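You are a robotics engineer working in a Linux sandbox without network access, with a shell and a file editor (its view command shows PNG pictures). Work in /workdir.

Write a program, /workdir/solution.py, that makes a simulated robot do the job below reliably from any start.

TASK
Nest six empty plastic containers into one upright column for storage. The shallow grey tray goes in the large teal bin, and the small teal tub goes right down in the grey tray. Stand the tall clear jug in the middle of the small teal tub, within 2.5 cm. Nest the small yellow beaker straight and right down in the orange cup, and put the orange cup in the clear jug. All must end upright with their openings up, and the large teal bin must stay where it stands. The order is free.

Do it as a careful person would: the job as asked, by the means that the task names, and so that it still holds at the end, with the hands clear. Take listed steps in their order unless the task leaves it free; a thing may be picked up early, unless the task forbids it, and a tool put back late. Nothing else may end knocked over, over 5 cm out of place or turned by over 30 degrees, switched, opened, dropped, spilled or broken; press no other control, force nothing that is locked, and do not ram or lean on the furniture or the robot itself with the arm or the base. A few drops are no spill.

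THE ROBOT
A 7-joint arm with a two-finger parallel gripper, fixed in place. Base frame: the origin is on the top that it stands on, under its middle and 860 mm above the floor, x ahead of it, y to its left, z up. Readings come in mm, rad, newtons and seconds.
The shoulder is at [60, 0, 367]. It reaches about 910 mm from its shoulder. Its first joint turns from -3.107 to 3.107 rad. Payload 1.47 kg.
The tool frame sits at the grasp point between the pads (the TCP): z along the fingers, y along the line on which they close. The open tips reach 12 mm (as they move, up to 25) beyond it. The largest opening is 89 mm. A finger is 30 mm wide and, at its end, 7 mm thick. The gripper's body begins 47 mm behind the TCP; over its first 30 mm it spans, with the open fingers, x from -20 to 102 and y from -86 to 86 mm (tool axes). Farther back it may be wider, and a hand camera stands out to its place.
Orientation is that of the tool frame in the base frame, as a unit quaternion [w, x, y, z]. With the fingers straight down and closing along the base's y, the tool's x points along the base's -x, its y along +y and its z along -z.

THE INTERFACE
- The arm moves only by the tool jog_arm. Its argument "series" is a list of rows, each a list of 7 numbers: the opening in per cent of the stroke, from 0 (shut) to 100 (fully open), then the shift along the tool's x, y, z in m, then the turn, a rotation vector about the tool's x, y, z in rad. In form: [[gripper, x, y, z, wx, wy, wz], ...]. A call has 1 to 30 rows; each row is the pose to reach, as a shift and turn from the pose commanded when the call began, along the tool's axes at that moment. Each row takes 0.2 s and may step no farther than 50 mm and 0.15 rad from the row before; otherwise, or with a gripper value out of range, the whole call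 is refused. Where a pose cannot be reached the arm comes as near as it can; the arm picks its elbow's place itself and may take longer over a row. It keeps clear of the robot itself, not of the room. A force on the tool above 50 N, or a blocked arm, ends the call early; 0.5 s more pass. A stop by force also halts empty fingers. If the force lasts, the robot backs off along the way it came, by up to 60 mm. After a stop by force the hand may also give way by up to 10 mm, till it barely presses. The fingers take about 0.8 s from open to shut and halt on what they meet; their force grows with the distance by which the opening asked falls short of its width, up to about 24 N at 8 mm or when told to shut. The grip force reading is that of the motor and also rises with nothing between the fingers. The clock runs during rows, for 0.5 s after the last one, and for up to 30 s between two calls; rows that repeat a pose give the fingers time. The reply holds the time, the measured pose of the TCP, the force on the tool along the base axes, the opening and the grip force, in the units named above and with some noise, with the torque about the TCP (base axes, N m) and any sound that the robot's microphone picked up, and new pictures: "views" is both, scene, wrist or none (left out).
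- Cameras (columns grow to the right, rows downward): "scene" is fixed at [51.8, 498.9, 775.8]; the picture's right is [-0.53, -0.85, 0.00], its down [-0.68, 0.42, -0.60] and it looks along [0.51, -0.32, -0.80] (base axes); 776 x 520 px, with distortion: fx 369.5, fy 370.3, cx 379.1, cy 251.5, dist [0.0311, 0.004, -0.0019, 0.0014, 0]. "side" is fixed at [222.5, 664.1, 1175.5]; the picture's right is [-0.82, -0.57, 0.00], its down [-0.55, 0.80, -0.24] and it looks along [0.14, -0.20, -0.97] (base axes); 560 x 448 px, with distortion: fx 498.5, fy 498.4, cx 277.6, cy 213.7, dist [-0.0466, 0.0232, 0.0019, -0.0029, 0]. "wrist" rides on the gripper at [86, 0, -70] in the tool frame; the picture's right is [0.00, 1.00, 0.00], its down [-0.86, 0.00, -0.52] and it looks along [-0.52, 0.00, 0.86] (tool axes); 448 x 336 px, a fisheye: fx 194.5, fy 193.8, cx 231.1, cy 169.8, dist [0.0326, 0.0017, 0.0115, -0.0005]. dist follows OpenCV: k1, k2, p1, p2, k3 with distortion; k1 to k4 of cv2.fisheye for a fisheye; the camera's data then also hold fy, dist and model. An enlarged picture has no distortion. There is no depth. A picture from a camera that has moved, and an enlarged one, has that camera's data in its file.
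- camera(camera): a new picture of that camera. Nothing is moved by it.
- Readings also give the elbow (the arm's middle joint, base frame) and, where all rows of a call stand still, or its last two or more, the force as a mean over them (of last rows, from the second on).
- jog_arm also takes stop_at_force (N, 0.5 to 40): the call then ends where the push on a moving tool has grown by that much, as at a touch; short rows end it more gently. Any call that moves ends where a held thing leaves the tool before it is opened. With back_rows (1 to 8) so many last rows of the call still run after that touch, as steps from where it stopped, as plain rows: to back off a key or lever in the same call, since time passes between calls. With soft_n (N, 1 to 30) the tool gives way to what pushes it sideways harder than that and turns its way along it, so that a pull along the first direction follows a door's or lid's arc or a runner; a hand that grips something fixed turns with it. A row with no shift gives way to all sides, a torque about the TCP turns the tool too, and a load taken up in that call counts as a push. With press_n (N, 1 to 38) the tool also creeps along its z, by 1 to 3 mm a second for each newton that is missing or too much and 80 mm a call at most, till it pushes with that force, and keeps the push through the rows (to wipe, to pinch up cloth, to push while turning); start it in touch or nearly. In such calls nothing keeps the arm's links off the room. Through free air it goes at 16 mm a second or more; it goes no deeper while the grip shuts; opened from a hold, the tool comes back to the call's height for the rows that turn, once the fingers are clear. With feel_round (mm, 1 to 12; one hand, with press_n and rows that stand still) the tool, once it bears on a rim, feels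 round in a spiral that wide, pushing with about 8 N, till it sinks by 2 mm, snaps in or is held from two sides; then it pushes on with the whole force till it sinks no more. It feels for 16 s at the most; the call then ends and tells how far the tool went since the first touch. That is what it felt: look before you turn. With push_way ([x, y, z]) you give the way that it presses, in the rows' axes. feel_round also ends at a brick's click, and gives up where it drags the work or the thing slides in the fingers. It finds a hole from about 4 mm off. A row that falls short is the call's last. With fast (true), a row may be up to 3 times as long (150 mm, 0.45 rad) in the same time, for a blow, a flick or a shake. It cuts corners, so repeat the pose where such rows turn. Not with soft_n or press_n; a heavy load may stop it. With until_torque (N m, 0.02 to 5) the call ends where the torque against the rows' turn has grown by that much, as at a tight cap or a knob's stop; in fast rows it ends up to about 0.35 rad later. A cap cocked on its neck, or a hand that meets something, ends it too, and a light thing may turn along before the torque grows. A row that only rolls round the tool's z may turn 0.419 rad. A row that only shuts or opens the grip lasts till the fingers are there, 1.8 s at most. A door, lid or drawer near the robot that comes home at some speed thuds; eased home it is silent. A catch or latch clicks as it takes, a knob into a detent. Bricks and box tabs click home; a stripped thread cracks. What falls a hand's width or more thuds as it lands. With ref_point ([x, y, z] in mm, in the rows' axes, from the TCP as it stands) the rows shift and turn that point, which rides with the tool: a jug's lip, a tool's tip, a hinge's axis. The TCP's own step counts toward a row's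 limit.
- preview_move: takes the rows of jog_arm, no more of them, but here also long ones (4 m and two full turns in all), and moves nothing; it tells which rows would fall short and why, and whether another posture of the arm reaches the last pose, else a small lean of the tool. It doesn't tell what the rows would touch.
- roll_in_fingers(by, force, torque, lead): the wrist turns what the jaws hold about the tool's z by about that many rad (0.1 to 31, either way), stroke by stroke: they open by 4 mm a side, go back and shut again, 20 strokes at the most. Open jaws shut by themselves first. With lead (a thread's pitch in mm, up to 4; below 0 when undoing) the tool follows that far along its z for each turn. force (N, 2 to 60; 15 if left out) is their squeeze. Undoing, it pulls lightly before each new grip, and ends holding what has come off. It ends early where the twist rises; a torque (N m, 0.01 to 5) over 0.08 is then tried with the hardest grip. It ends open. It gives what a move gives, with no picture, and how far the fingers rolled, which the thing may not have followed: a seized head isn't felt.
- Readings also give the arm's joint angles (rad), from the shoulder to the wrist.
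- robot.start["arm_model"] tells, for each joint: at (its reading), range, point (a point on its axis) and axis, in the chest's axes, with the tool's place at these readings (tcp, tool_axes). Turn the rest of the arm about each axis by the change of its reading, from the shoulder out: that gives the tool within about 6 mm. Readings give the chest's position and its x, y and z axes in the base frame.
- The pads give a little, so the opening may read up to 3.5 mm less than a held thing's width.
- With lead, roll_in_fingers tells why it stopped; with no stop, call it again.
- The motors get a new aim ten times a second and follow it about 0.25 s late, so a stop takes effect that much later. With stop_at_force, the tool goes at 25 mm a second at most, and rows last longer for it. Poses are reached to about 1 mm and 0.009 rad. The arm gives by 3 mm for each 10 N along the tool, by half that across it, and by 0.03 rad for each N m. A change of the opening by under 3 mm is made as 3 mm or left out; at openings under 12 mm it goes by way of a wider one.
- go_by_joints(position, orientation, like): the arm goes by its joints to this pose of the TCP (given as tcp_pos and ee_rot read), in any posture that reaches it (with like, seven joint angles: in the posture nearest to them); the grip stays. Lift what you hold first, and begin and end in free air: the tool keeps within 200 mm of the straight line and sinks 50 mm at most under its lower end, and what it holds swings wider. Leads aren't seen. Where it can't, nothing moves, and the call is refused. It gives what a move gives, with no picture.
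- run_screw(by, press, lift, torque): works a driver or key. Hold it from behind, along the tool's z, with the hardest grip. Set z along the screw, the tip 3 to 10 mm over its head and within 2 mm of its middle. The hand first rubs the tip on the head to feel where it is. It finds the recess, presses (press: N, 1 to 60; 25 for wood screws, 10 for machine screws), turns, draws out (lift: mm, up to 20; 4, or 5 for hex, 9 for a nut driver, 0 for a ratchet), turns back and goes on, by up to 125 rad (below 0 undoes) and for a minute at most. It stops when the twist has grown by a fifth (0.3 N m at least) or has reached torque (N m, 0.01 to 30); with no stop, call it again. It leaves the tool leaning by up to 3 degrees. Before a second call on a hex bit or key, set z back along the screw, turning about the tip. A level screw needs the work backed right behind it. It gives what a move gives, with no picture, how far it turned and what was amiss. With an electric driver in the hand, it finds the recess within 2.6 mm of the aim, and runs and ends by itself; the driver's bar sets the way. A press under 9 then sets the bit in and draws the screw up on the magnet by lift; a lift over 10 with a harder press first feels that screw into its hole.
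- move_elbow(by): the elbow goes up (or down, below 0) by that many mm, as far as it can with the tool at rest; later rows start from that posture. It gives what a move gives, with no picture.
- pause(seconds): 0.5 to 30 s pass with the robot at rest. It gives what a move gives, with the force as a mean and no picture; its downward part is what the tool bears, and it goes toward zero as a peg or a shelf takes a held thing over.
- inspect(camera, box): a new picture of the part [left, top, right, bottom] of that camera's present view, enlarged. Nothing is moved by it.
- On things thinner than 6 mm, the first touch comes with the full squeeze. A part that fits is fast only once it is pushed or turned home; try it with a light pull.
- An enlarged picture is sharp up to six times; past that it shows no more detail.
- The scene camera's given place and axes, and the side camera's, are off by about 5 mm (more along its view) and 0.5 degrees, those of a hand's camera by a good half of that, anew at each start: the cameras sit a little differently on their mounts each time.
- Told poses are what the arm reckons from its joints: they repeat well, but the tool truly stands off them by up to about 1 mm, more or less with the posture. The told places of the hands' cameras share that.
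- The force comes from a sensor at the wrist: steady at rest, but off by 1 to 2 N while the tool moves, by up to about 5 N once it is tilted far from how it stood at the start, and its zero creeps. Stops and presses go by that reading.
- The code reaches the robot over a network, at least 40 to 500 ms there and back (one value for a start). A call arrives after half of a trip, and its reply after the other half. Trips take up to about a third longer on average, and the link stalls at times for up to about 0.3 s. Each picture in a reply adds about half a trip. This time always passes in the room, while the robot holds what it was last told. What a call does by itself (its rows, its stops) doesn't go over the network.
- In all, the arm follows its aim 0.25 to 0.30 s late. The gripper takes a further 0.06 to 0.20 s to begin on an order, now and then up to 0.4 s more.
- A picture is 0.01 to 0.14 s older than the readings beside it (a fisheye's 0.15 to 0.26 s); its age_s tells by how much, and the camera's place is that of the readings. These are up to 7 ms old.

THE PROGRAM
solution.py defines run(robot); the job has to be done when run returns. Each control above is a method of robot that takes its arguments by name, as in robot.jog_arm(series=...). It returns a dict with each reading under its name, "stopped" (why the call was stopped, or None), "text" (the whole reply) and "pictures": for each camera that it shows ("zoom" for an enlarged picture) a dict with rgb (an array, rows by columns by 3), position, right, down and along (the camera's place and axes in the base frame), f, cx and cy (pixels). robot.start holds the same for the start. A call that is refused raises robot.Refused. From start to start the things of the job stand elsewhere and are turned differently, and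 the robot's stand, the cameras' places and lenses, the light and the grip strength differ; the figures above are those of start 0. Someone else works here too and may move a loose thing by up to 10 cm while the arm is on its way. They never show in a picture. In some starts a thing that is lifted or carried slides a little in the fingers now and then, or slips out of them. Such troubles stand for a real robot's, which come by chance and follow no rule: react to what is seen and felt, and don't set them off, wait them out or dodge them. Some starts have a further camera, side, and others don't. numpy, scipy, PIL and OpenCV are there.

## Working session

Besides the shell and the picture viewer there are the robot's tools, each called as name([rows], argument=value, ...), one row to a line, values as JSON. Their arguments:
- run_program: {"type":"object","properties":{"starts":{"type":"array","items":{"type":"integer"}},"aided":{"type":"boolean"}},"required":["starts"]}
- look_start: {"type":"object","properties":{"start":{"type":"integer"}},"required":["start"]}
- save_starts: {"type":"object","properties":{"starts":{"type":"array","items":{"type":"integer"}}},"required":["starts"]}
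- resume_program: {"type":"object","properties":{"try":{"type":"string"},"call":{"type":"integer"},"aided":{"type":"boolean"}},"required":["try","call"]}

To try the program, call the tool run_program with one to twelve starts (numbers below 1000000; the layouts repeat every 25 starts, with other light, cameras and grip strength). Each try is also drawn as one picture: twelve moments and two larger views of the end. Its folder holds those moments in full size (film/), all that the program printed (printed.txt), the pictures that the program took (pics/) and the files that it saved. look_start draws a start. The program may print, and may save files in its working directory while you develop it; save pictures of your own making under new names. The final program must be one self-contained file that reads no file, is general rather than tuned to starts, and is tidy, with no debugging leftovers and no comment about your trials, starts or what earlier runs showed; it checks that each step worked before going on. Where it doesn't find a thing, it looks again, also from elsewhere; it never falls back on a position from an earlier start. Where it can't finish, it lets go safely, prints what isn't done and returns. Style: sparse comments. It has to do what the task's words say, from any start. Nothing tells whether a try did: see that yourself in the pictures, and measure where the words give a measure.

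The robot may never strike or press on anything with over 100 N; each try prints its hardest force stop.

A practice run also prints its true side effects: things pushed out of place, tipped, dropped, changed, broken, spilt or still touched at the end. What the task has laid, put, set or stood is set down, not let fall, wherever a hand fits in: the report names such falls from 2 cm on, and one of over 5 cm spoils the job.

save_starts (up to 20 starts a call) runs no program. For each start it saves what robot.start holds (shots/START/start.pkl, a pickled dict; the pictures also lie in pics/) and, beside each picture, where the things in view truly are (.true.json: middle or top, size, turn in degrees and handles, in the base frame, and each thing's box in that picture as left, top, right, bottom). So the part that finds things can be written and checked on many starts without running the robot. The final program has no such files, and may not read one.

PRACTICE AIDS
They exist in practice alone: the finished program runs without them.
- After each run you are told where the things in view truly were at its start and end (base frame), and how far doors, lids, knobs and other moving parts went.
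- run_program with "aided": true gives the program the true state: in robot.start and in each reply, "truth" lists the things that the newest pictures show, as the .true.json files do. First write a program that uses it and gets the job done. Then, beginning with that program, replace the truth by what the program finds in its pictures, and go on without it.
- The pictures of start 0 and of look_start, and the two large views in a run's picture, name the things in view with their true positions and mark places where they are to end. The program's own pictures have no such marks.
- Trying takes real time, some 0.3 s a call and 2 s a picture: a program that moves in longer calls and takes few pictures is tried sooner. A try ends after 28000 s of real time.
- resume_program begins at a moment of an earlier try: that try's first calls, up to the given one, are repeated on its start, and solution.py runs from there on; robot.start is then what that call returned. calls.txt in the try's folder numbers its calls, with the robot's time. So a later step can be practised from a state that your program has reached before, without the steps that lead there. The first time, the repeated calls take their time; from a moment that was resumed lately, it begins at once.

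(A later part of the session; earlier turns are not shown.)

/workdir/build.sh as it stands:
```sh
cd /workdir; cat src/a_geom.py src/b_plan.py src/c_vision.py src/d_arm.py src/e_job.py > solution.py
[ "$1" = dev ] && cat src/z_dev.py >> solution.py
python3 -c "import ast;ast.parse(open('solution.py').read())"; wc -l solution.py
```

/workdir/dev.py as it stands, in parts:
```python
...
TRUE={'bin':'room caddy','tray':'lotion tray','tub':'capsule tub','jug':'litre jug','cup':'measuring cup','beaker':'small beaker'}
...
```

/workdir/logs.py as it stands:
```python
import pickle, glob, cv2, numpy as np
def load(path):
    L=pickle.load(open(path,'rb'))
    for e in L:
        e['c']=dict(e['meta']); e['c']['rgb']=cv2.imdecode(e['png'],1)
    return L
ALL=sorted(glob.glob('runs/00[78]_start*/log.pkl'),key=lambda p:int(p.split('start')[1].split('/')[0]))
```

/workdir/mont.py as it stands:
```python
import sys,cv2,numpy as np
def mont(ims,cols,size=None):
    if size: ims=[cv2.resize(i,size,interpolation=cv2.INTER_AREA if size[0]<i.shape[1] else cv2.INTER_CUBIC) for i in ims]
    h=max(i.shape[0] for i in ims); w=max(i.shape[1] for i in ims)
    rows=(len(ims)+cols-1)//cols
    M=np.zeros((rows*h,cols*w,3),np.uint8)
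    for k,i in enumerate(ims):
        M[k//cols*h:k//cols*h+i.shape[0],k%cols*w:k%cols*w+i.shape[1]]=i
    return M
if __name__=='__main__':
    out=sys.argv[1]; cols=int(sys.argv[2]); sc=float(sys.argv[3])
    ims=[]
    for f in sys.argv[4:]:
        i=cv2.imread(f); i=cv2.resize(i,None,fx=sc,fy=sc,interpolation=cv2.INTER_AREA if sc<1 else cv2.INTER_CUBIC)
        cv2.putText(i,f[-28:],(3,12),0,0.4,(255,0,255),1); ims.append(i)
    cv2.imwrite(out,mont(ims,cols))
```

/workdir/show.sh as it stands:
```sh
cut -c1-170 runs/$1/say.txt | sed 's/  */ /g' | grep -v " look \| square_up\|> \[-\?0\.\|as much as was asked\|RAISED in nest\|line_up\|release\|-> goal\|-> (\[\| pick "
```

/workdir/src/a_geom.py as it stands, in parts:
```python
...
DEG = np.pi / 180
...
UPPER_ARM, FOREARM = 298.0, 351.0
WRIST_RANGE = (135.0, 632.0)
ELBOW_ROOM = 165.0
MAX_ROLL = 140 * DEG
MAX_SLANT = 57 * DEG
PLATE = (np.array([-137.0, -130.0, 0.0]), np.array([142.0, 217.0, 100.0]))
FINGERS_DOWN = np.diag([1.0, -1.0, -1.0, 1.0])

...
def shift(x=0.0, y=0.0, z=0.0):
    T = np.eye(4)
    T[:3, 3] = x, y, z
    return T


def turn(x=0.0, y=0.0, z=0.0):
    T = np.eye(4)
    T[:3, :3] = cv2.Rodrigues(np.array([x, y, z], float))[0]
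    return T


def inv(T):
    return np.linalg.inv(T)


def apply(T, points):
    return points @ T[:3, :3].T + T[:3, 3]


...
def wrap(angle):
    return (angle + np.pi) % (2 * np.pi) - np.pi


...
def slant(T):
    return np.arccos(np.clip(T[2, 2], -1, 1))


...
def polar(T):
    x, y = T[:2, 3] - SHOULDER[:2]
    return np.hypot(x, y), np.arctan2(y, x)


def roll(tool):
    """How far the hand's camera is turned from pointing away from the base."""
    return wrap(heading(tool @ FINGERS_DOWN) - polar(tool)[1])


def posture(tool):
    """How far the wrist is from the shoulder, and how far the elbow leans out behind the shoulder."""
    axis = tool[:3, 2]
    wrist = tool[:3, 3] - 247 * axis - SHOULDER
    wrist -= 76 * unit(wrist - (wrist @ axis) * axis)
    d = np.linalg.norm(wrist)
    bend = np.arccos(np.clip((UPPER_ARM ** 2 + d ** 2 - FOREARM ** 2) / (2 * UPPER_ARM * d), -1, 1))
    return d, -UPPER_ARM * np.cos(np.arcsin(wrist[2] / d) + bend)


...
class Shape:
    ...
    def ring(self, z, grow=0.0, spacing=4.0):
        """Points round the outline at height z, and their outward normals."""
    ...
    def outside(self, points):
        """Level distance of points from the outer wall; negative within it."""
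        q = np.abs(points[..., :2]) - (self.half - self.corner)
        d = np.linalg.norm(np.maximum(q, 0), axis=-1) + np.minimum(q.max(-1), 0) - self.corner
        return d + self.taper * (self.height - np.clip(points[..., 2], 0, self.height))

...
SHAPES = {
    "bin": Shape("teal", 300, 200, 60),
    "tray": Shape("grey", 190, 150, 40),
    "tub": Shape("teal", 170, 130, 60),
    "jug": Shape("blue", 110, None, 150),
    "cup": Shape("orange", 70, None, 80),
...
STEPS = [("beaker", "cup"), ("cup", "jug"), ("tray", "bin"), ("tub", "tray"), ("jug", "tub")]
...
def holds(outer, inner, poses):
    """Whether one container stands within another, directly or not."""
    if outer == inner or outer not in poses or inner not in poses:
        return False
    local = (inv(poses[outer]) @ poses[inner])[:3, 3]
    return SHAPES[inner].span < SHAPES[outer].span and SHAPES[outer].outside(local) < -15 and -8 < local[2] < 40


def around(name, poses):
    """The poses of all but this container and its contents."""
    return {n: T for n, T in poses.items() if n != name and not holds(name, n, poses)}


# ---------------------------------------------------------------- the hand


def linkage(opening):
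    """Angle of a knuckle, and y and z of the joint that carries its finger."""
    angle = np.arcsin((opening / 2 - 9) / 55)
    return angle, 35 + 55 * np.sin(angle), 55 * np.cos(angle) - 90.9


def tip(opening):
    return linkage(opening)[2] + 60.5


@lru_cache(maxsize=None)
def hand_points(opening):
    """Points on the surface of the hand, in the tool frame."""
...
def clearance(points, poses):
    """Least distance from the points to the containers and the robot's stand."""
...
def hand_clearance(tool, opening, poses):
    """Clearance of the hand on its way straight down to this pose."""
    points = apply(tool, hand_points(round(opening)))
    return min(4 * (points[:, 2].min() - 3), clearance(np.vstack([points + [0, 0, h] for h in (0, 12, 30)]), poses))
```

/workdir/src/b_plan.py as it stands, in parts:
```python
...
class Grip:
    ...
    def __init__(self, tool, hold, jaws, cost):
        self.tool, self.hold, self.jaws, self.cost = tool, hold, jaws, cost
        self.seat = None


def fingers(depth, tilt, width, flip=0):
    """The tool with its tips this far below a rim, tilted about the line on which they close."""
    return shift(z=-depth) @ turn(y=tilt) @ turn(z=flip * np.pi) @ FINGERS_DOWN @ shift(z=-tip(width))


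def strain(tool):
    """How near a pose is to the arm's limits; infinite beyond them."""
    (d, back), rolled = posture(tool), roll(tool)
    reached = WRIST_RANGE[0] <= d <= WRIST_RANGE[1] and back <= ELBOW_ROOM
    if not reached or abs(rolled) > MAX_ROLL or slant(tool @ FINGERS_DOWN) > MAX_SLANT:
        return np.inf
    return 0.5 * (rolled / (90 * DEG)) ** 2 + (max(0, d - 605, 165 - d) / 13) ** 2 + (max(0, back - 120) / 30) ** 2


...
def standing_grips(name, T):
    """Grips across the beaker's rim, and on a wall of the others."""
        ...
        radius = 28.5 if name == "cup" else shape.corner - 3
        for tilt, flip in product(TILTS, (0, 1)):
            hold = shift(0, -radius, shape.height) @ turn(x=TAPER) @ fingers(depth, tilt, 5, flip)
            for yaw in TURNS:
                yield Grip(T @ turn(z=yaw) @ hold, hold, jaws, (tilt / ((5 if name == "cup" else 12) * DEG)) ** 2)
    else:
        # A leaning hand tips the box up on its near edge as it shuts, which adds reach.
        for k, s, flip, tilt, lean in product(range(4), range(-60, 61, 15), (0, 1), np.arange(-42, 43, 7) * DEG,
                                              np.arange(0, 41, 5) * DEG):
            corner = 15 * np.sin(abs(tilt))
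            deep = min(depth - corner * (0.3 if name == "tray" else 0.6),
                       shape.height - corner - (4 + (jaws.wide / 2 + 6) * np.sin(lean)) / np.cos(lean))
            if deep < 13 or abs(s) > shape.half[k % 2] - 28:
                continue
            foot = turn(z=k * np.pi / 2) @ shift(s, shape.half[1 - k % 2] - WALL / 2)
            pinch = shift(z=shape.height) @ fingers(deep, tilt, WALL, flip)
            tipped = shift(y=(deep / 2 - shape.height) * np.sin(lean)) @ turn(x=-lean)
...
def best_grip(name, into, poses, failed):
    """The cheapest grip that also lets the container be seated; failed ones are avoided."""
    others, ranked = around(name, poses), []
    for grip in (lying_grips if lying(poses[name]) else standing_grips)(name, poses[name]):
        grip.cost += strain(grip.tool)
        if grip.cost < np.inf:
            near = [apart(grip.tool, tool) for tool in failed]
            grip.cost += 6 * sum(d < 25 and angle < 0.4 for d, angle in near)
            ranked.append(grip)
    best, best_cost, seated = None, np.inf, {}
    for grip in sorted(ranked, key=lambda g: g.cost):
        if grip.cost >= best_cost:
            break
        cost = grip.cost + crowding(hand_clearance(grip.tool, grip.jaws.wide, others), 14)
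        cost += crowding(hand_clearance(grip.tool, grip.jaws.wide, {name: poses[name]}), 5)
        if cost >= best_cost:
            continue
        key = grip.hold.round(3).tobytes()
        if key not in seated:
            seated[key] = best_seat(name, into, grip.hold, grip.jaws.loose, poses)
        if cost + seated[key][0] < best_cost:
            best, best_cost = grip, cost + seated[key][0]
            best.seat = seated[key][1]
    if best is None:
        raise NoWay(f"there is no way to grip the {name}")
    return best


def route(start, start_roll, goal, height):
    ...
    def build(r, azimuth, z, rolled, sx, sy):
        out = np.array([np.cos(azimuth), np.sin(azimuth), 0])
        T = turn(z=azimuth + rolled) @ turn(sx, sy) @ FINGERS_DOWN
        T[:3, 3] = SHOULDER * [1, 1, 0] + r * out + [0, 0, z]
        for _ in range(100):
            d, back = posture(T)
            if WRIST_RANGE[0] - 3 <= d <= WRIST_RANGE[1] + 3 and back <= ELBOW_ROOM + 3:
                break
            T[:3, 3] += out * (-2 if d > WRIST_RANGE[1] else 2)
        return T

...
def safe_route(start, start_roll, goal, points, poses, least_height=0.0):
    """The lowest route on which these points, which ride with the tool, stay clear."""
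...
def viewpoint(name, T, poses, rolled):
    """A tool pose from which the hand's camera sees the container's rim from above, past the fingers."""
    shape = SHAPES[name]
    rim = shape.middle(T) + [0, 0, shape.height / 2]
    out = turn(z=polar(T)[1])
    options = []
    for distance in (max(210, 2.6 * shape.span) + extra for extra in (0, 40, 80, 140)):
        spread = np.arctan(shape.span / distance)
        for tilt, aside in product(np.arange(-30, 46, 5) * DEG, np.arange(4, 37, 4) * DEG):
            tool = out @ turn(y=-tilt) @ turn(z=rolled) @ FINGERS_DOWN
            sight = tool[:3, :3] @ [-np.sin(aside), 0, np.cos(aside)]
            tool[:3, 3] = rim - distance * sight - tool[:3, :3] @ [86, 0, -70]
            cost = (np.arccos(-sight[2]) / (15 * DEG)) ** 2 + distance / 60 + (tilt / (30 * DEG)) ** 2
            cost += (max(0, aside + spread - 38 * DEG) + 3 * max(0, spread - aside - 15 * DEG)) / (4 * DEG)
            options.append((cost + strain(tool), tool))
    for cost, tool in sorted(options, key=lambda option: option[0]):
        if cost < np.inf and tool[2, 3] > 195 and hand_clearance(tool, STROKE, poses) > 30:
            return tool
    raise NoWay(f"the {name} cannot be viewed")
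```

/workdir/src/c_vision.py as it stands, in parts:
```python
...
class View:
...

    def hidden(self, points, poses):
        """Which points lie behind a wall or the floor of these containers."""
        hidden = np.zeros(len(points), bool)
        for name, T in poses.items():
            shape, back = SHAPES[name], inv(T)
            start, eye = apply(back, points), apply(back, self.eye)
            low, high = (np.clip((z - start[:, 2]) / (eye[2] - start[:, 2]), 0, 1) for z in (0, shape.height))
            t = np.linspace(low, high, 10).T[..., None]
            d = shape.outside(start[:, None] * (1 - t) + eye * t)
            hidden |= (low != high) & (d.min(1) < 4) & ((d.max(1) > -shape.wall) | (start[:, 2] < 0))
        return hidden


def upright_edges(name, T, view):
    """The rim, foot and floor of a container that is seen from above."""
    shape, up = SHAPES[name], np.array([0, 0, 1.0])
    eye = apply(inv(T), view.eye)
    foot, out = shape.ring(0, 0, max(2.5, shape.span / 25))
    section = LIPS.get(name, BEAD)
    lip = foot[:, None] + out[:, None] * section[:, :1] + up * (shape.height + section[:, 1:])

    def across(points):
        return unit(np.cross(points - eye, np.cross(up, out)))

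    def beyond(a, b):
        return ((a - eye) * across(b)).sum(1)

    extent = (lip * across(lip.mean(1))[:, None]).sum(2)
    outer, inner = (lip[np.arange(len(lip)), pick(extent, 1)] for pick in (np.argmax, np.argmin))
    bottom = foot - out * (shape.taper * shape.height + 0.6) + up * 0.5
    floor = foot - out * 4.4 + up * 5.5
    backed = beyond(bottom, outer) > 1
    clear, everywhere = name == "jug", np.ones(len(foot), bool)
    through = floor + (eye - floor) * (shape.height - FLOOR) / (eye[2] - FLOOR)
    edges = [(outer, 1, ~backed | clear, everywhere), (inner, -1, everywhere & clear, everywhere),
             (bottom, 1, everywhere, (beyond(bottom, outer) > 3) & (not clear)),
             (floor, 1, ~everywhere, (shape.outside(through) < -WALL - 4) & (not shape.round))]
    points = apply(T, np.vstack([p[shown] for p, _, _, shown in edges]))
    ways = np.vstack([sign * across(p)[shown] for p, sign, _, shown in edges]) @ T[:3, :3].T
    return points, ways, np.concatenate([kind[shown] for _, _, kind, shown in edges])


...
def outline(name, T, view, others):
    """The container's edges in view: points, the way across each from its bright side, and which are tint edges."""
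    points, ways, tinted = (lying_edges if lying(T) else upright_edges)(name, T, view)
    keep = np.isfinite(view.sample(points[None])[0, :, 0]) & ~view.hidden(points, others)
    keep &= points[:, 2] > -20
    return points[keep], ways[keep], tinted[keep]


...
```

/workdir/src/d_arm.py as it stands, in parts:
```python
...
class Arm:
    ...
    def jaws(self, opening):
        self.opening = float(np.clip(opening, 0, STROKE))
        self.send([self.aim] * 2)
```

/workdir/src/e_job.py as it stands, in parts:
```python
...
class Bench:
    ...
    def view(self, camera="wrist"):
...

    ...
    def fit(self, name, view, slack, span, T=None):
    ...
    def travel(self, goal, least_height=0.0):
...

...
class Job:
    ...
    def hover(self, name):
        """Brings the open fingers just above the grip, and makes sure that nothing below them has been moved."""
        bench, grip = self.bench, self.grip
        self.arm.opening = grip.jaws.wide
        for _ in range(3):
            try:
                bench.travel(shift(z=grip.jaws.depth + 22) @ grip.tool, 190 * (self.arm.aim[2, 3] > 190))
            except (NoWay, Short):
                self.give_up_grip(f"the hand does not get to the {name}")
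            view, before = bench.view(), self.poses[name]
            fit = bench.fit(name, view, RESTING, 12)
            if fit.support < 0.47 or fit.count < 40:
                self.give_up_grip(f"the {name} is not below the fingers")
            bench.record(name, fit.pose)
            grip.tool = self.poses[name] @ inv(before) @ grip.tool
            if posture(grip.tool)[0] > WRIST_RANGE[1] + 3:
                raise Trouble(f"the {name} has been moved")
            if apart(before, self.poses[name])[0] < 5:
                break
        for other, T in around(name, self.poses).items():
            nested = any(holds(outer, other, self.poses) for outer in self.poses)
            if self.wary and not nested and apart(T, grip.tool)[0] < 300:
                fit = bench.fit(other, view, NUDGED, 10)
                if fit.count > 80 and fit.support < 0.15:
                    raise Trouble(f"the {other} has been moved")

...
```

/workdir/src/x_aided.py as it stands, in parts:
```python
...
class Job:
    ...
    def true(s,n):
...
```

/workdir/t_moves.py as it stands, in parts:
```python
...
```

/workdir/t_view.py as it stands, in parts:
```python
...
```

```bash
cd /workdir && sh show.sh 019_start57 | cut -c1-200 | head -90; cat runs/02[01]_*/printed.txt | cut -c1-260 | head -70
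```

```text
 0 find
 28 calibrate
 39 -> (array([-0.6, -2.5, 2.8]), array([0., 0., 0.]))
 39 nest beaker cup
 45 hover beaker
 47 RAISED in hover Trouble('the hand does not get to the beaker')
 47 recover
 47 review
 48 -> [-1. -0.7 -0.3 2.9 -0.2 1.2 0.2]
 66 nest beaker cup
 70 hover beaker
 71 RAISED in hover Trouble('the hand does not get to the beaker')
 71 recover
 71 review
 72 -> [-1. -0.7 -0.3 2.9 -0.2 1.2 0.2]
 90 nest beaker cup
 94 hover beaker
 96 RAISED in hover Trouble('the hand does not get to the beaker')
 96 recover
 96 review
 97 -> [-1. -0.7 -0.3 2.9 -0.2 1.3 0.1]
 114 nest beaker cup
 118 hover beaker
 122 fit #39 hover beaker s0.05 n175 [ 5.6 -10.6 0. 0. 0. -0. ] [ 118. -189.4 34.5] y-0 t0.0 TRUE [198.0, -159.0, 35.0] y177 t0
 122 RAISED in hover Trouble('the beaker is not below the fingers')
 122 recover
 123 review
 129 -> [-1.2 -0.4 -0. 2.1 -0. 1.4 0. ]
 146 find ['beaker']
 152 -> [-1.2 -0.4 -0. 2.1 -0. 1.4 0. ]
 159 nest beaker cup
 163 hover beaker
 166 fit #53 hover beaker s0.00 n0 [0. 0. 0. 0. 0. 0.] [ 196.9 -158.3 35. ] y-0 t0.0 TRUE [198.0, -159.0, 35.0] y177 t0
 166 RAISED in hover Trouble('the beaker is not below the fingers')
 166 recover
 170 review
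 191 nest beaker cup
 196 hover beaker
 198 fit #62 hover beaker s0.00 n0 [0. 0. 0. 0. 0. 0.] [ 197.1 -158.6 35.3] y-0 t0.0 TRUE [198.0, -159.0, 35.0] y177 t0
 198 RAISED in hover Trouble('the beaker is not below the fingers')
 198 recover
 202 review
 224 nest beaker cup
 229 hover beaker
 232 fit #71 hover beaker s0.00 n0 [0. 0. 0. 0. 0. 0.] [ 196.8 -158.3 35.1] y-0 t0.0 TRUE [198.0, -159.0, 35.0] y177 t0
 232 RAISED in hover Trouble('the beaker is not below the fingers')
 232 recover
 236 review
 257 nest beaker cup
 261 hover beaker
 264 fit #80 hover beaker s0.00 n0 [0. 0. 0. 0. 0. 0.] [ 196.9 -158.4 35.4] y-0 t0.0 TRUE [198.0, -159.0, 35.0] y177 t0
 264 RAISED in hover Trouble('the beaker is not below the fingers')
 264 recover
 268 review
 290 nest beaker cup
 294 hover beaker
 297 fit #89 hover beaker s0.00 n0 [0. 0. 0. 0. 0. 0.] [ 196.7 -158.3 35.3] y-0 t0.0 TRUE [198.0, -159.0, 35.0] y177 t0
 297 RAISED in hover Trouble('the beaker is not below the fingers')
 297 recover
 301 review
 322 nest beaker cup
 326 hover beaker
 329 fit #98 hover beaker s0.00 n0 [0. 0. 0. 0. 0. 0.] [ 197.4 -158.5 35.3] y-0 t0.0 TRUE [198.0, -159.0, 35.0] y177 t0
 329 RAISED in hover Trouble('the beaker is not below the fingers')
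 329 recover
 333 review
 355 nest beaker cup
 359 hover beaker
 359 RAISED in hover Trouble('the hand does not get to the beaker')
 359 recover
 359 review
 383 nest beaker cup
 387 hover beaker
 387 RAISED in hover Trouble('the hand does not get to the beaker')
 387 recover
 387 review
 410 nest beaker cup
 415 hover beaker
 418 fit #123 hover beaker s0.00 n0 [0. 0. 0. 0. 0. 0.] [ 196.9 -158.3 35.2] y-0 t0.0 TRUE [198.0, -159.0, 35.0] y177 t0
 418 RAISED in hover Trouble('the beaker is not below the fingers')
 418 recover
 422 review
 442 nest beaker cup
 447 hover beaker
 450 fit #132 hover beaker s0.00 n0 [0. 0. 0. 0. 0. 0.] [ 197.1 -158.3 35.1] y-0 t0.0 TRUE [198.0, -159.0, 35.0] y177 t0
 450 RAISED in hover Trouble('the beaker is not below the fingers')
 450 recover
 454 review
 476 nest beaker cup
 480 hover beaker
[-0.98 -0.7  -0.32  2.89 -0.18  1.28  0.18] [-38.0, 116.1, 623.1]
T the arm fell short
time: 46.7
tcp_pos: [108.6, -165.4, 217.0]
ee_rot: [-0.09, 0.79, -0.595, -0.12]
wrist_force: [-0.6, 0.6, -0.2]
torque: [-0.1, -0.08, -0.02]
gripper_width: 77.9
grasp_force: 0.0
joint angles: [-0.983, -0.712, -0.326, 2.918, -0.197, 1.22, 0.188]
elbow: [-39.1, 118.0, 620.9]
out of reach, approached as far as the arm can: row 2 (row 2: the arm would meet the robot's body; short by 11.0 mm and 0.052 rad)
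joints allow a turn about the tool's z of: [0.0, -0.349]
chest position: [0.1, 0.0, 367.0]
chest axes: [[1.0, 0.0, 0.0], [0.0, 1.0, 0.0], [0.0, 0.0, 1.0]]
[array([ 109., -165.,  235.]), array([ 109., -165.,  254.]), array([ 109., -167.,  272.]), array([ 110., -169.,  290.]), array([ 111., -173.,  308.]), array([ 111., -175.,  327.]), array([ 111., -175.,  345.]), array([ 111., -175.,  363.]), array([ 111., -175.
T the arm fell short
time: 48.0
tcp_pos: [108.6, -165.5, 218.0]
ee_rot: [-0.09, 0.79, -0.595, -0.12]
wrist_force: [-0.4, 0.6, 0.2]
torque: [-0.1, -0.06, -0.01]
gripper_width: 88.8
grasp_force: 0.1
joint angles: [-0.983, -0.714, -0.326, 2.916, -0.197, 1.223, 0.188]
elbow: [-40.1, 119.0, 620.9]
out of reach, approached as far as the arm can: row 1 (row 1: the arm would meet the robot's body; short by 9.0 mm and 0.0 rad)
joints allow a turn about the tool's z of: [0.0, -0.349]
chest position: [0.1, 0.0, 367.0]
chest axes: [[1.0, 0.0, 0.0], [0.0, 1.0, 0.0], [0.0, 0.0, 1.0]]
0 35 [(850, 652, 'row 3 (row 3: the arm is stretched; short by 5.0 mm and 0.0 rad; no clear posture reaches the last pose from h'), (856, 658, 'row 3 (row 3: the arm is stretched; short by 10.0 mm and 0.0 rad; no clear posture reaches the last pose from ')]
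0 45 [(868, 654, 'row 3 (row 3: the arm is stretched; short by 7.0 mm and 0.0 rad; no clear posture reaches the last pose from h'), (874, 660, 'row 3 (row 3: the arm is stretched; short by 15.0 mm and 0.0 rad; no clear posture reaches the last pose from ')]
0 55 [(874, 656, 'row 3 (row 3: the arm is stretched; short by 10.0 mm and 0.0 rad; no clear posture reaches the last pose from '), (880, 662, 'row 3 (row 3: the arm is stretched; short by 17.0 mm and 0.0 rad; no clear posture reaches the last pose from ')]
0 65 [(862, 653, 'row 3 (row 3: the arm is stretched; short by 8.0 mm and 0.0 rad; no clear posture reaches the last pose from h'), (868, 659, 'row 3 (row 3: the arm is stretched; short by 14.0 mm and 0.0 rad; no clear posture reaches the last pose from ')]
90 35 [(850, 652, 'row 3 (row 3: the arm is stretched; short by 6.0 mm and 0.0 rad; no clear posture reaches the last pose from h'), (856, 658, 'row 3 (row 3: the arm is stretched; short by 12.0 mm and 0.0 rad; no clear posture reaches the last pose from ')]
90 45 [(868, 654, 'row 3 (row 3: the arm is stretched; short by 9.0 mm and 0.0 rad; no clear posture reaches the last pose from h'), (874, 660, 'row 3 (row 3: the arm is stretched; short by 15.0 mm and 0.0 rad; no clear posture reaches the last pose from ')]
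90 55 [(874, 656, 'row 3 (row 3: the arm is stretched; short by 12.0 mm and 0.0 rad; no clear posture reaches the last pose from '), (880, 662, 'row 3 (row 3: the arm is stretched; short by 18.0 mm and 0.0 rad; no clear posture reaches the last pose from ')]
90 65 [(862, 653, 'row 3 (row 3: the arm is stretched; short by 9.0 mm and 0.0 rad; no clear posture reaches the last pose from h'), (868, 659, 'row 3 (row 3: the arm is stretched; short by 17.0 mm and 0.0 rad; no clear posture reaches the last pose from ')]
```

```bash
cd /workdir; cp -r src old/src_ctx5; sh build.sh dev; time python3 t_moves.py; python3 plantest.py
```

```text
1362 solution.py
008_start10  | tray r840>866 d43 dir55 dyaw0
008_start2  | beaker r322>235 d92 dir-164 dyaw1
008_start4  | tray r837>887 d55 dir24 dyaw0
008_start8  | tub r598>663 d72 dir-28 dyaw1
009_start4  | tub r614>619 d30 dir82 dyaw0
010_start0  | tub r598>656 d61 dir-17 dyaw0
011_start34  | tray r856>782 d75 dir175 dyaw-1
011_start35  | beaker r175>248 d85 dir37 dyaw-1
011_start39  | beaker r215>161 d57 dir-164 dyaw0
015_start45  | tub r582>646 d70 dir-27 dyaw1
015_start49  | tub r582>633 d54 dir20 dyaw0
017_start14  | tray r848>719 d135 dir164 dyaw35
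019_start45  | tub r582>651 d73 dir-22 dyaw0 | tub r651>668 d17 dir-19 dyaw0
019_start56  | tray r850>895 d51 dir30 dyaw-1
019_start57  | beaker r188>211 d88 dir87 dyaw2
019_start64  | tray r847>883 d56 dir51 dyaw0
019_start66  | tray r818>889 d84 dir34 dyaw0
019_start67  | tray r853>936 d89 dir-21 dyaw0
019_start70  | beaker r191>138 d80 dir141 dyaw1
019_start73  | tray r746>802 d59 dir-18 dyaw-1
 0 | bea c0+0 wd335 sl4/4 r1 gap59 | cup c0+0 wd351 sl3/3 r-6 gap41 | tra c7+8 wd617 sl15/14 r-10 gap21 | tub c1+7 wd574 sl0/0 r-90 gap60 | jug c0+0 wd601 sl5/5 r-2 gap60 4.2s
 1 | bea c0+0 wd337 sl4/4 r-2 gap60 | cup c0+0 wd291 sl3/3 r5 gap15 | tra c2+1 wd530 sl12/7 r110 gap16 | tub c0+4 wd580 sl0/0 r81 gap60 | jug c0+0 wd596 sl3/3 r-1 gap60 2.9s
 2 | bea c0+0 wd333 sl0/0 r-32 gap17 | cup c0+0 wd363 sl3/3 r0 gap60 | tra c5+3 wd477 sl21/21 r2 gap24 | tub c0+4 wd583 sl0/0 r-1 gap60 | jug c0+0 wd598 sl3/3 r6 gap60 4.4s
 3 | bea c1+0 wd276 sl4/4 r-16 gap19 | cup c0+0 wd295 sl3/3 r-3 gap60 | tra c4+4 wd596 sl17/7 r108 gap11 | tub c0+7 wd594 sl0/0 r-90 gap60 | jug c0+1 wd602 sl9/9 r2 gap60 4.1s
 4 | bea c0+0 wd379 sl0/0 r6 gap46 | cup c0+0 wd354 sl3/3 r2 gap42 | tra c6+4 wd577 sl17/7 r110 gap8 | tub c0+5 wd582 sl0/0 r-20 gap38 | jug c0+0 wd600 sl5/5 r-3 gap60 4.2s
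 5 | bea c0+0 wd345 sl0/0 r26 gap24 | cup c0+0 wd287 sl3/3 r3 gap22 | tra c8+8 wd548 sl21/21 r5 gap24 | tub c0+7 wd617 sl0/0 r-33 gap17 | jug c1+1 wd609 sl14/14 r7 gap60 5.7s
 6 | bea c7+0 wd275 sl21/21 r-3 gap20 | cup c0+0 wd239 sl3/3 r2 gap60 | tra c7+4 wd611 sl20/0 r-94 gap8 | tub c0+4 wd608 sl0/0 r-62 gap60 | jug c0+0 wd596 sl3/3 r-6 gap60 3.4s
 7 | bea c2+0 wd280 sl8/8 r-6 gap22 | cup c0+0 wd226 sl3/3 r-6 gap57 | tra c6+1 wd508 sl15/0 r101 gap9 | tub c0+4 wd590 sl0/0 r79 gap60 | jug c0+0 wd589 sl3/3 r3 gap60 3.0s
 8 | bea c0+0 wd383 sl0/0 r-4 gap32 | cup c0+0 wd368 sl3/3 r-2 gap42 | tra c8+5 wd489 sl21/21 r9 gap24 | tub c0+4 wd613 sl0/0 r6 gap60 | jug c0+0 wd597 sl5/5 r7 gap60 4.4s
 9 | bea c0+0 wd374 sl4/4 r-3 gap60 | cup c0+0 wd341 sl3/3 r-1 gap60 | tra c5+2 wd527 sl28/28 r37 gap12 | tub c0+4 wd608 sl0/0 r-27 gap60 | jug c0+0 wd591 sl5/5 r-0 gap60 2.8s
10 | bea c3+0 wd349 sl14/14 r-3 gap38 | cup c0+0 wd225 sl3/3 r-0 gap37 | tra c4+5 wd595 sl22/21 r33 gap17 | tub c0+5 wd604 sl0/0 r30 gap60 | jug c1+0 wd602 sl14/14 r-10 gap60 4.5s
11 | bea c1+0 wd302 sl8/8 r-4 gap30 | cup c0+0 wd350 sl3/3 r4 gap60 | tra c1+2 wd537 sl15/14 r-32 gap21 | tub c0+4 wd590 sl0/0 r7 gap60 | jug c0+0 wd589 sl3/3 r1 gap60 3.4s
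12 | bea c0+0 wd305 sl4/4 r-4 gap18 | cup c0+0 wd342 sl3/3 r4 gap60 | tra c7+1 wd530 sl17/7 r104 gap11 | tub c0+4 wd580 sl0/0 r-24 gap60 | jug c0+0 wd596 sl3/3 r-4 gap60 2.9s
13 | bea c0+0 wd284 sl4/4 r-35 gap31 | cup c0+0 wd295 sl3/3 r2 gap60 | tra c5+2 wd586 sl28/28 r-36 gap12 | tub c1+5 wd580 sl0/0 r92 gap60 | jug c0+0 wd596 sl3/3 r-2 gap60 3.1s
14 | bea c1+0 wd314 sl4/4 r42 gap36 | cup c0+0 wd291 sl3/3 r3 gap30 | tra c4+1 wd485 sl22/21 r44 gap17 | tub c0+4 wd580 sl0/0 r-76 gap60 | jug c0+0 wd596 sl3/3 r-1 gap60 2.9s
15 | bea c0+0 wd387 sl0/0 r-47 gap14 | cup c0+0 wd364 sl3/3 r-6 gap41 | tra c8+5 wd539 sl21/21 r-1 gap24 | tub c1+4 wd559 sl0/0 r94 gap37 | jug c0+0 wd600 sl5/5 r-7 gap60 4.5s
16 | bea c1+0 wd387 sl8/8 r-3 gap49 | cup c0+0 wd303 sl3/3 r0 gap60 | tra c3+3 wd591 sl15/0 r-81 gap13 | tub c0+4 wd603 sl0/0 r26 gap60 | jug c0+0 wd595 sl3/3 r5 gap60 3.1s
17 | bea c0+0 wd329 sl0/0 r4 gap55 | cup c0+0 wd364 sl3/3 r1 gap45 | tra c11+5 wd539 sl21/21 r3 gap9 | tub c0+6 wd559 sl0/0 r6 gap60 | jug c0+0 wd600 sl5/5 r-7 gap60 4.3s
18 | bea c0+0 wd286 sl4/4 r-2 gap27 | cup c0+0 wd291 sl3/3 r-1 gap24 | tra c4+1 wd551 sl17/14 r125 gap14 | tub c0+4 wd580 sl0/0 r11 gap60 | jug c0+0 wd596 sl3/3 r-1 gap60 3.0s
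19 | bea c1+0 wd375 sl4/4 r0 gap22 | cup c0+0 wd256 sl3/3 r4 gap60 | tra c2+1 wd488 sl21/21 r20 gap24 | tub c0+4 wd580 sl0/0 r-69 gap60 | jug c0+0 wd596 sl3/3 r3 gap60 3.0s
20 | bea c1+0 wd347 sl8/8 r2 gap43 | cup c0+0 wd341 sl3/3 r-3 gap23 | tra c4+2 wd520 sl22/21 r32 gap17 | tub c0+4 wd601 sl0/0 r34 gap60 | jug c0+0 wd598 sl3/3 r-1 gap60 3.1s
21 | bea c0+0 wd333 sl0/0 r3 gap16 | cup c0+0 wd315 sl3/3 r-7 gap48 | tra c3+5 wd559 sl21/21 r-7 gap14 | tub c0+6 wd610 sl0/0 r-83 gap60 | jug c1+0 wd600 sl14/14 r7 gap60 5.2s
22 | bea c1+0 wd338 sl8/8 r-4 gap38 | cup c0+0 wd330 sl3/3 r3 gap60 | tra c2+1 wd520 sl5/0 r82 gap11 | tub c0+4 wd590 sl0/0 r-68 gap60 | jug c0+0 wd589 sl3/3 r2 gap60 2.9s
23 | bea c2+0 wd357 sl8/8 r5 gap60 | cup c0+0 wd291 sl3/3 r-1 gap16 | tra c1+1 wd512 sl0/0 r95 gap24 | tub c0+4 wd580 sl0/0 r-71 gap60 | jug c0+0 wd596 sl3/3 r-1 gap60 3.2s
24 | bea c0+0 wd367 sl0/0 r4 gap20 | cup c0+0 wd341 sl3/3 r-3 gap60 | tra c6+5 wd613 sl28/28 r-32 gap12 | tub c0+5 wd550 sl0/0 r-8 gap55 | jug c0+0 wd597 sl3/3 r-1 gap60 3.2s
real	0m1.827s
user	0m0.987s
sys	0m0.796s
```

```bash
cd /workdir && cat > t_far.py <<'E'
from dev import *
import itertools
def test(limit):
    global WRIST_RANGE
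    WRIST_RANGE=(135.,limit)
    for yaw in range(0,91,15):
        out='limit %d yaw %2d:'%(limit,yaw)
        for r in range(880,961,10):
            T=shift(60+r,0)@turn(z=yaw*DEG)
            best=None
            for g in standing_grips('tray',T):
                d=posture(g.tool)[0]
                if d<limit and strain(g.tool)<np.inf and hand_clearance(g.tool,g.jaws.wide,{'tray':T})>.3:
                    best=g; break
            out+=' %d'%r if best else '  - '
        print(out)
for l in (632,643): test(l)
E
time python3 t_far.py
```

```text
limit 632 yaw  0: 880 890 900 910 920  -   -   -   - 
limit 632 yaw 15: 880 890 900 910 920 930  -   -   - 
limit 632 yaw 30: 880 890 900 910 920 930  -   -   - 
limit 632 yaw 45: 880 890 900 910 920 930  -   -   - 
limit 632 yaw 60: 880 890 900 910 920  -   -   -   - 
limit 632 yaw 75: 880 890 900 910  -   -   -   -   - 
limit 632 yaw 90: 880 890 900  -   -   -   -   -   - 
limit 643 yaw  0: 880 890 900 910 920  -   -   -   - 
limit 643 yaw 15: 880 890 900 910 920 930  -   -   - 
limit 643 yaw 30: 880 890 900 910 920 930  -   -   - 
limit 643 yaw 45: 880 890 900 910 920 930  -   -   - 
limit 643 yaw 60: 880 890 900 910 920  -   -   -   - 
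limit 643 yaw 75: 880 890 900 910  -   -   -   -   - 
limit 643 yaw 90: 880 890 900  -   -   -   -   -   - 
real	0m29.843s
user	0m29.920s
sys	0m0.083s
```

```bash
cd /workdir && python3 - <<'E'
import re
def sub(f,a,b):
    s=open(f).read(); assert s.count(a)==1,(f,a,s.count(a)); open(f,'w').write(s.replace(a,b))
g='src/a_geom.py'; p='src/b_plan.py'; v='src/c_vision.py'; j='src/e_job.py'
sub(g,"""WRIST_RANGE = (135.0, 632.0)
ELBOW_ROOM = 165.0
""","""WRIST_RANGE = (135.0, 642.0)
ELBOW_ROOM = 105.0
""")
sub(g,"""FINGERS_DOWN = np.diag""","""POLE = np.array([-100.0, 175.0, 0.0])
CAMERA = np.array([86.0, 0.0, -70.0])
FINGERS_DOWN = np.diag""")
sub(g,'''    """How far the wrist is from the shoulder, and how far the elbow leans out behind the shoulder."""''',
'''    """How far the wrist is from the shoulder, and how near the elbow may swing to the pole behind it."""''')
sub(g,"""    return d, -UPPER_ARM * np.cos(np.arcsin(wrist[2] / d) + bend)
""","""    back = -UPPER_ARM * np.cos(np.arcsin(wrist[2] / d) + bend)
    r, azimuth = polar(shift(*POLE))
    aside = max(0, abs(wrap(np.arctan2(-wrist[1], -wrist[0]) - azimuth)) - 25 * DEG)
    return d, np.hypot(r - back * np.cos(aside), back * np.sin(aside))
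""")
sub(g,'''    return {n: T for n, T in poses.items() if n != name and not holds(name, n, poses)}

''','''    return {n: T for n, T in poses.items() if n != name and not holds(name, n, poses)}


def hidden(points, eye, poses):
    """Which points lie behind a wall or the floor of these containers."""
    behind = np.zeros(len(points), bool)
    for name, T in poses.items():
        shape, back = SHAPES[name], inv(T)
        start, end = apply(back, points), apply(back, eye)
        low, high = (np.clip((z - start[:, 2]) / (end[2] - start[:, 2]), 0, 1) for z in (0, shape.height))
        t = np.linspace(low, high, 10).T[..., None]
        d = shape.outside(start[:, None] * (1 - t) + end * t)
        behind |= (low != high) & (d.min(1) < 4) & ((d.max(1) > -shape.wall) | (start[:, 2] < 0))
    return behind

''')
sub(g,"""# ---------------------------------------------------------------- the hand


""","""# ---------------------------------------------------------------- the hand

""")
s=open(v).read(); i=s.index("\n    def hidden(self"); k=s.index("\n\ndef upright_edges"); open(v,'w').write(s[:i]+s[k:])
sub(v,"~view.hidden(points, others)","~hidden(points, view.eye, others)")
sub(p,"""    (d, back), rolled = posture(tool), roll(tool)
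    reached = WRIST_RANGE[0] <= d <= WRIST_RANGE[1] and back <= ELBOW_ROOM
""","""    (d, room), rolled = posture(tool), roll(tool)
    reached = WRIST_RANGE[0] <= d <= WRIST_RANGE[1] and room >= ELBOW_ROOM
""")
sub(p,"(max(0, back - 120) / 30) ** 2","(max(0, 135 - room) / 20) ** 2")
sub(p,"""            d, back = posture(T)
            if WRIST_RANGE[0] - 3 <= d <= WRIST_RANGE[1] + 3 and back <= ELBOW_ROOM + 3:
""","""            d, room = posture(T)
            if WRIST_RANGE[0] - 3 <= d <= WRIST_RANGE[1] + 1 and room >= ELBOW_ROOM - 3:
""")
sub(p,"tool[:3, :3] @ [86, 0, -70]","tool[:3, :3] @ CAMERA")
sub(p,"np.arange(0, 41, 5) * DEG","np.arange(0, 46, 5) * DEG")
sub(p,"""        self.seat = None

""","""        self.seat = None

    @property
    def above(self):
        return shift(z=self.jaws.depth + 22) @ self.tool

""")
sub(p,"""    others, ranked = around(name, poses), []
    for grip in (lying""","""    others, ranked = around(name, poses), []
    rim = apply(poses[name], SHAPES[name].ring(SHAPES[name].height, 0, 12)[0])
    for grip in (lying""")
sub(p,"""{name: poses[name]}), 5)
""","""{name: poses[name]}), 5)
        cost += 20 * max(0, hidden(rim, apply(grip.above, CAMERA), others).mean() - 0.3)
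""")
sub(j,"bench.travel(shift(z=grip.jaws.depth + 22) @ grip.tool, 190","bench.travel(grip.above, 190")
sub(j,"""            if fit.support < 0.47 or fit.count < 40:
""","""            if fit.count < 40 and not self.wary:
                break
            if fit.support < 0.47 or fit.count < 40:
""")
sub(j,"WRIST_RANGE[1] + 3:","WRIST_RANGE[1] + 2:")
E
sed -i 's/^def test(limit):/import dev\ndef test(limit):/; s/    global WRIST_RANGE//; s/    WRIST_RANGE=(135.,limit)/    dev.WRIST_RANGE=(135.,limit)/; s/for l in (632,643)/for l in (642,)/' t_far.py; sh build.sh dev; python3 t_far.py & python3 t_view.py; wait
```

```text
1375 solution.py
beaker 110 | r162 z293 tilt30 sight 34 dist 290 wd 282 back 119 | r174 z200 tilt20 sight 20 dist 210 wd 203 back 120
beaker 130 | r137 z226 tilt30 sight 34 dist 210 wd 224 back 121 | r192 z200 tilt20 sight 20 dist 210 wd 220 back 145
beaker 160 | r165 z219 tilt25 sight 33 dist 210 wd 228 back 131 | r209 z204 tilt15 sight 15 dist 210 wd 218 back 136
beaker 200 | r192 z219 tilt20 sight 28 dist 210 wd 233 back 135 | r235 z207 tilt10 sight 11 dist 210 wd 223 back 141
beaker 250 | r215 z223 tilt15 sight 19 dist 210 wd 235 back 132 | r271 z209 tilt5 sight 6 dist 210 wd 236 back 161
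beaker 300 | r252 z212 tilt5 sight 13 dist 210 wd 221 back 135 | r307 z209 tilt0 sight 4 dist 210 wd 248 back 183
beaker 350 | r275 z209 tilt0 sight 4 dist 210 wd 218 back 143 | r356 z209 tilt0 sight 4 dist 210 wd 294 back 235
beaker 420 | r333 z203 tilt5 sight 1 dist 210 wd 247 back 199 | r424 z209 tilt0 sight 4 dist 210 wd 359 back 298
cup 110 | r162 z303 tilt30 sight 34 dist 290 wd 289 back 116 | r184 z206 tilt25 sight 25 dist 210 wd 233 back 159
cup 130 | r159 z270 tilt30 sight 34 dist 250 wd 266 back 124 | r192 z210 tilt20 sight 20 dist 210 wd 224 back 137
cup 160 | r165 z229 tilt25 sight 33 dist 210 wd 233 back 124 | r209 z214 tilt15 sight 15 dist 210 wd 223 back 128
cup 200 | r192 z229 tilt20 sight 28 dist 210 wd 238 back 128 | r235 z217 tilt10 sight 11 dist 210 wd 228 back 134
cup 250 | r215 z233 tilt15 sight 19 dist 210 wd 240 back 126 | r271 z219 tilt5 sight 6 dist 210 wd 240 back 153
cup 300 | r252 z222 tilt5 sight 13 dist 210 wd 226 back 128 | r307 z219 tilt0 sight 4 dist 210 wd 252 back 175
cup 350 | r275 z219 tilt0 sight 4 dist 210 wd 223 back 135 | r356 z219 tilt0 sight 4 dist 210 wd 297 back 227
cup 420 | r333 z213 tilt5 sight 1 dist 210 wd 250 back 191 | r424 z219 tilt0 sight 4 dist 210 wd 362 back 292
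jug 110 | r195 z423 tilt30 sight 34 dist 350 wd 398 back 140 | r184 z276 tilt25 sight 25 dist 210 wd 269 back 118
jug 130 | r181 z373 tilt30 sight 34 dist 290 wd 352 back 126 | r203 z276 tilt25 sight 25 dist 210 wd 285 back 140
jug 160 | r166 z306 tilt30 sight 34 dist 210 wd 295 back 120 | r220 z280 tilt20 sight 20 dist 210 wd 286 back 133
jug 200 | r192 z307 tilt25 sight 29 dist 210 wd 300 back 123 | r247 z284 tilt15 sight 15 dist 210 wd 293 back 137
jug 250 | r228 z305 tilt20 sight 24 dist 210 wd 311 back 138 | r283 z287 tilt10 sight 11 dist 210 wd 306 back 154
jug 300 | r265 z296 tilt10 sight 18 dist 210 wd 298 back 132 | r307 z289 tilt0 sight 4 dist 210 wd 287 back 135
jug 350 | r288 z295 tilt5 sight 9 dist 210 wd 295 back 134 | r356 z289 tilt0 sight 4 dist 210 wd 327 back 189
jug 420 | r333 z283 tilt5 sight 1 dist 210 wd 282 back 146 | r424 z289 tilt0 sight 4 dist 210 wd 387 back 258
tub 110 | r177 z306 tilt30 sight 34 dist 318 wd 303 back 132 | r203 z246 tilt25 sight 26 dist 278 wd 271 back 157
tub 130 | r194 z300 tilt25 sight 33 dist 318 wd 298 back 127 | r206 z253 tilt20 sight 21 dist 278 wd 260 back 130
tub 160 | r205 z311 tilt25 sight 29 dist 318 wd 313 back 136 | r218 z258 tilt15 sight 17 dist 278 wd 255 back 116
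tub 200 | r223 z314 tilt20 sight 24 dist 318 wd 313 back 129 | r257 z258 tilt15 sight 17 dist 278 wd 288 back 161
tub 250 | r255 z264 tilt10 sight 22 dist 278 wd 271 back 132 | r271 z265 tilt5 sight 9 dist 278 wd 263 back 126
tub 300 | r268 z269 tilt5 sight 13 dist 278 wd 264 back 121 | r302 z266 tilt0 sight 8 dist 278 wd 269 back 140
tub 350 | r299 z266 tilt0 sight 8 dist 278 wd 266 back 136 | r351 z266 tilt0 sight 8 dist 278 wd 311 back 195
tub 420 | r351 z261 tilt5 sight 3 dist 278 wd 286 back 178 | r420 z266 tilt0 sight 8 dist 278 wd 373 back 264
(np.float64(428.8581774553026), np.float64(177.31532220451757))
limit 642 yaw  0: 880 890 900 910 920 930 940  -   - 
limit 642 yaw 15: 880 890 900 910 920 930 940  -   - 
limit 642 yaw 30: 880 890 900 910 920 930 940  -   - 
limit 642 yaw 45: 880 890 900 910 920 930 940  -   - 
limit 642 yaw 60: 880 890 900 910 920 930  -   -   - 
limit 642 yaw 75: 880 890 900 910 920 930  -   -   - 
limit 642 yaw 90: 880 890 900 910 920  -   -   -   - 
```

```bash
cd /workdir && cat > t_mover.py <<'E'
from dev import *
name=sys.argv[1]; N=int(sys.argv[2]); rng=np.random.default_rng(int(sys.argv[3]) if len(sys.argv)>3 else 0)
def layout(s):
    T={}
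    for f in glob.glob(f'shots/{s}/pics/*.true.json'):
        for t in json.load(open(f))['things']: T[t['name']]=t
    return {n:shift(*T[m]['centre'][:2])@turn(z=T[m]['yaw']*DEG) for n,m in TRUE.items()}
bad=tot=0; costs=[]
for s in range(25):
    poses=layout(s)
    for n,into in STEPS:
        if n==name: break
        Tt=poses[into]@shift(z=4)
        if n=='tray':
            g=best_grip(n,into,poses,[]); Tt=g.seat
        for m in [m for m in poses if holds(n,m,poses)]: poses[m]=Tt@inv(poses[n])@poses[m]
        poses[n]=Tt
    k=0
    while k<N:
        a=rng.uniform(0,2*np.pi); d=rng.uniform(30,100); M=shift(d*np.cos(a),d*np.sin(a))
        P={m:(M@T if m==name or holds(name,m,poses) else T) for m,T in poses.items()}
        pts=apply(P[name],SHAPES[name].surface)
        if clearance(pts,around(name,poses))<3 or any(holds(o,name,P) for o in P): continue
        k+=1; tot+=1
        try:
            viewpoint(name,P[name],P,0)
            g=best_grip(name,into,P,[])
            gap=hand_clearance(g.tool,g.jaws.wide,around(name,P))
            st=viewpoint(name,P[name],P,0)
            safe_route(st,roll(st),g.above,np.vstack([hand_points(round(g.jaws.wide)),hand_points(89)]),P,190)
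            costs.append(g.cost)
            if g.cost>14 or gap<3: print(s,P[name][:2,3].round(),'cost %.0f gap %.1f slant %.0f wide %d wd %.0f'%(g.cost,gap,slant(g.tool@FINGERS_DOWN)/DEG,g.jaws.wide,posture(g.tool)[0]),'free %.0f'%clearance(pts,around(name,poses)))
        except NoWay as e:
            bad+=1; print(s,P[name][:2,3].round(),'r%.0f'%polar(P[name])[0],e,'free %.0f'%clearance(pts,around(name,poses)))
print(name,bad,'of',tot)
E
(time python3 t_mover.py beaker 12) > /tmp/mb.txt 2>&1 & (time python3 t_mover.py cup 5) > /tmp/mc.txt 2>&1; wait; cat /tmp/mb.txt /tmp/mc.txt
```

```text
beaker 0 of 300

real	0m45.627s
user	0m45.268s
sys	0m0.056s
cup 0 of 125

real	0m21.044s
user	0m20.898s
sys	0m0.056s
```

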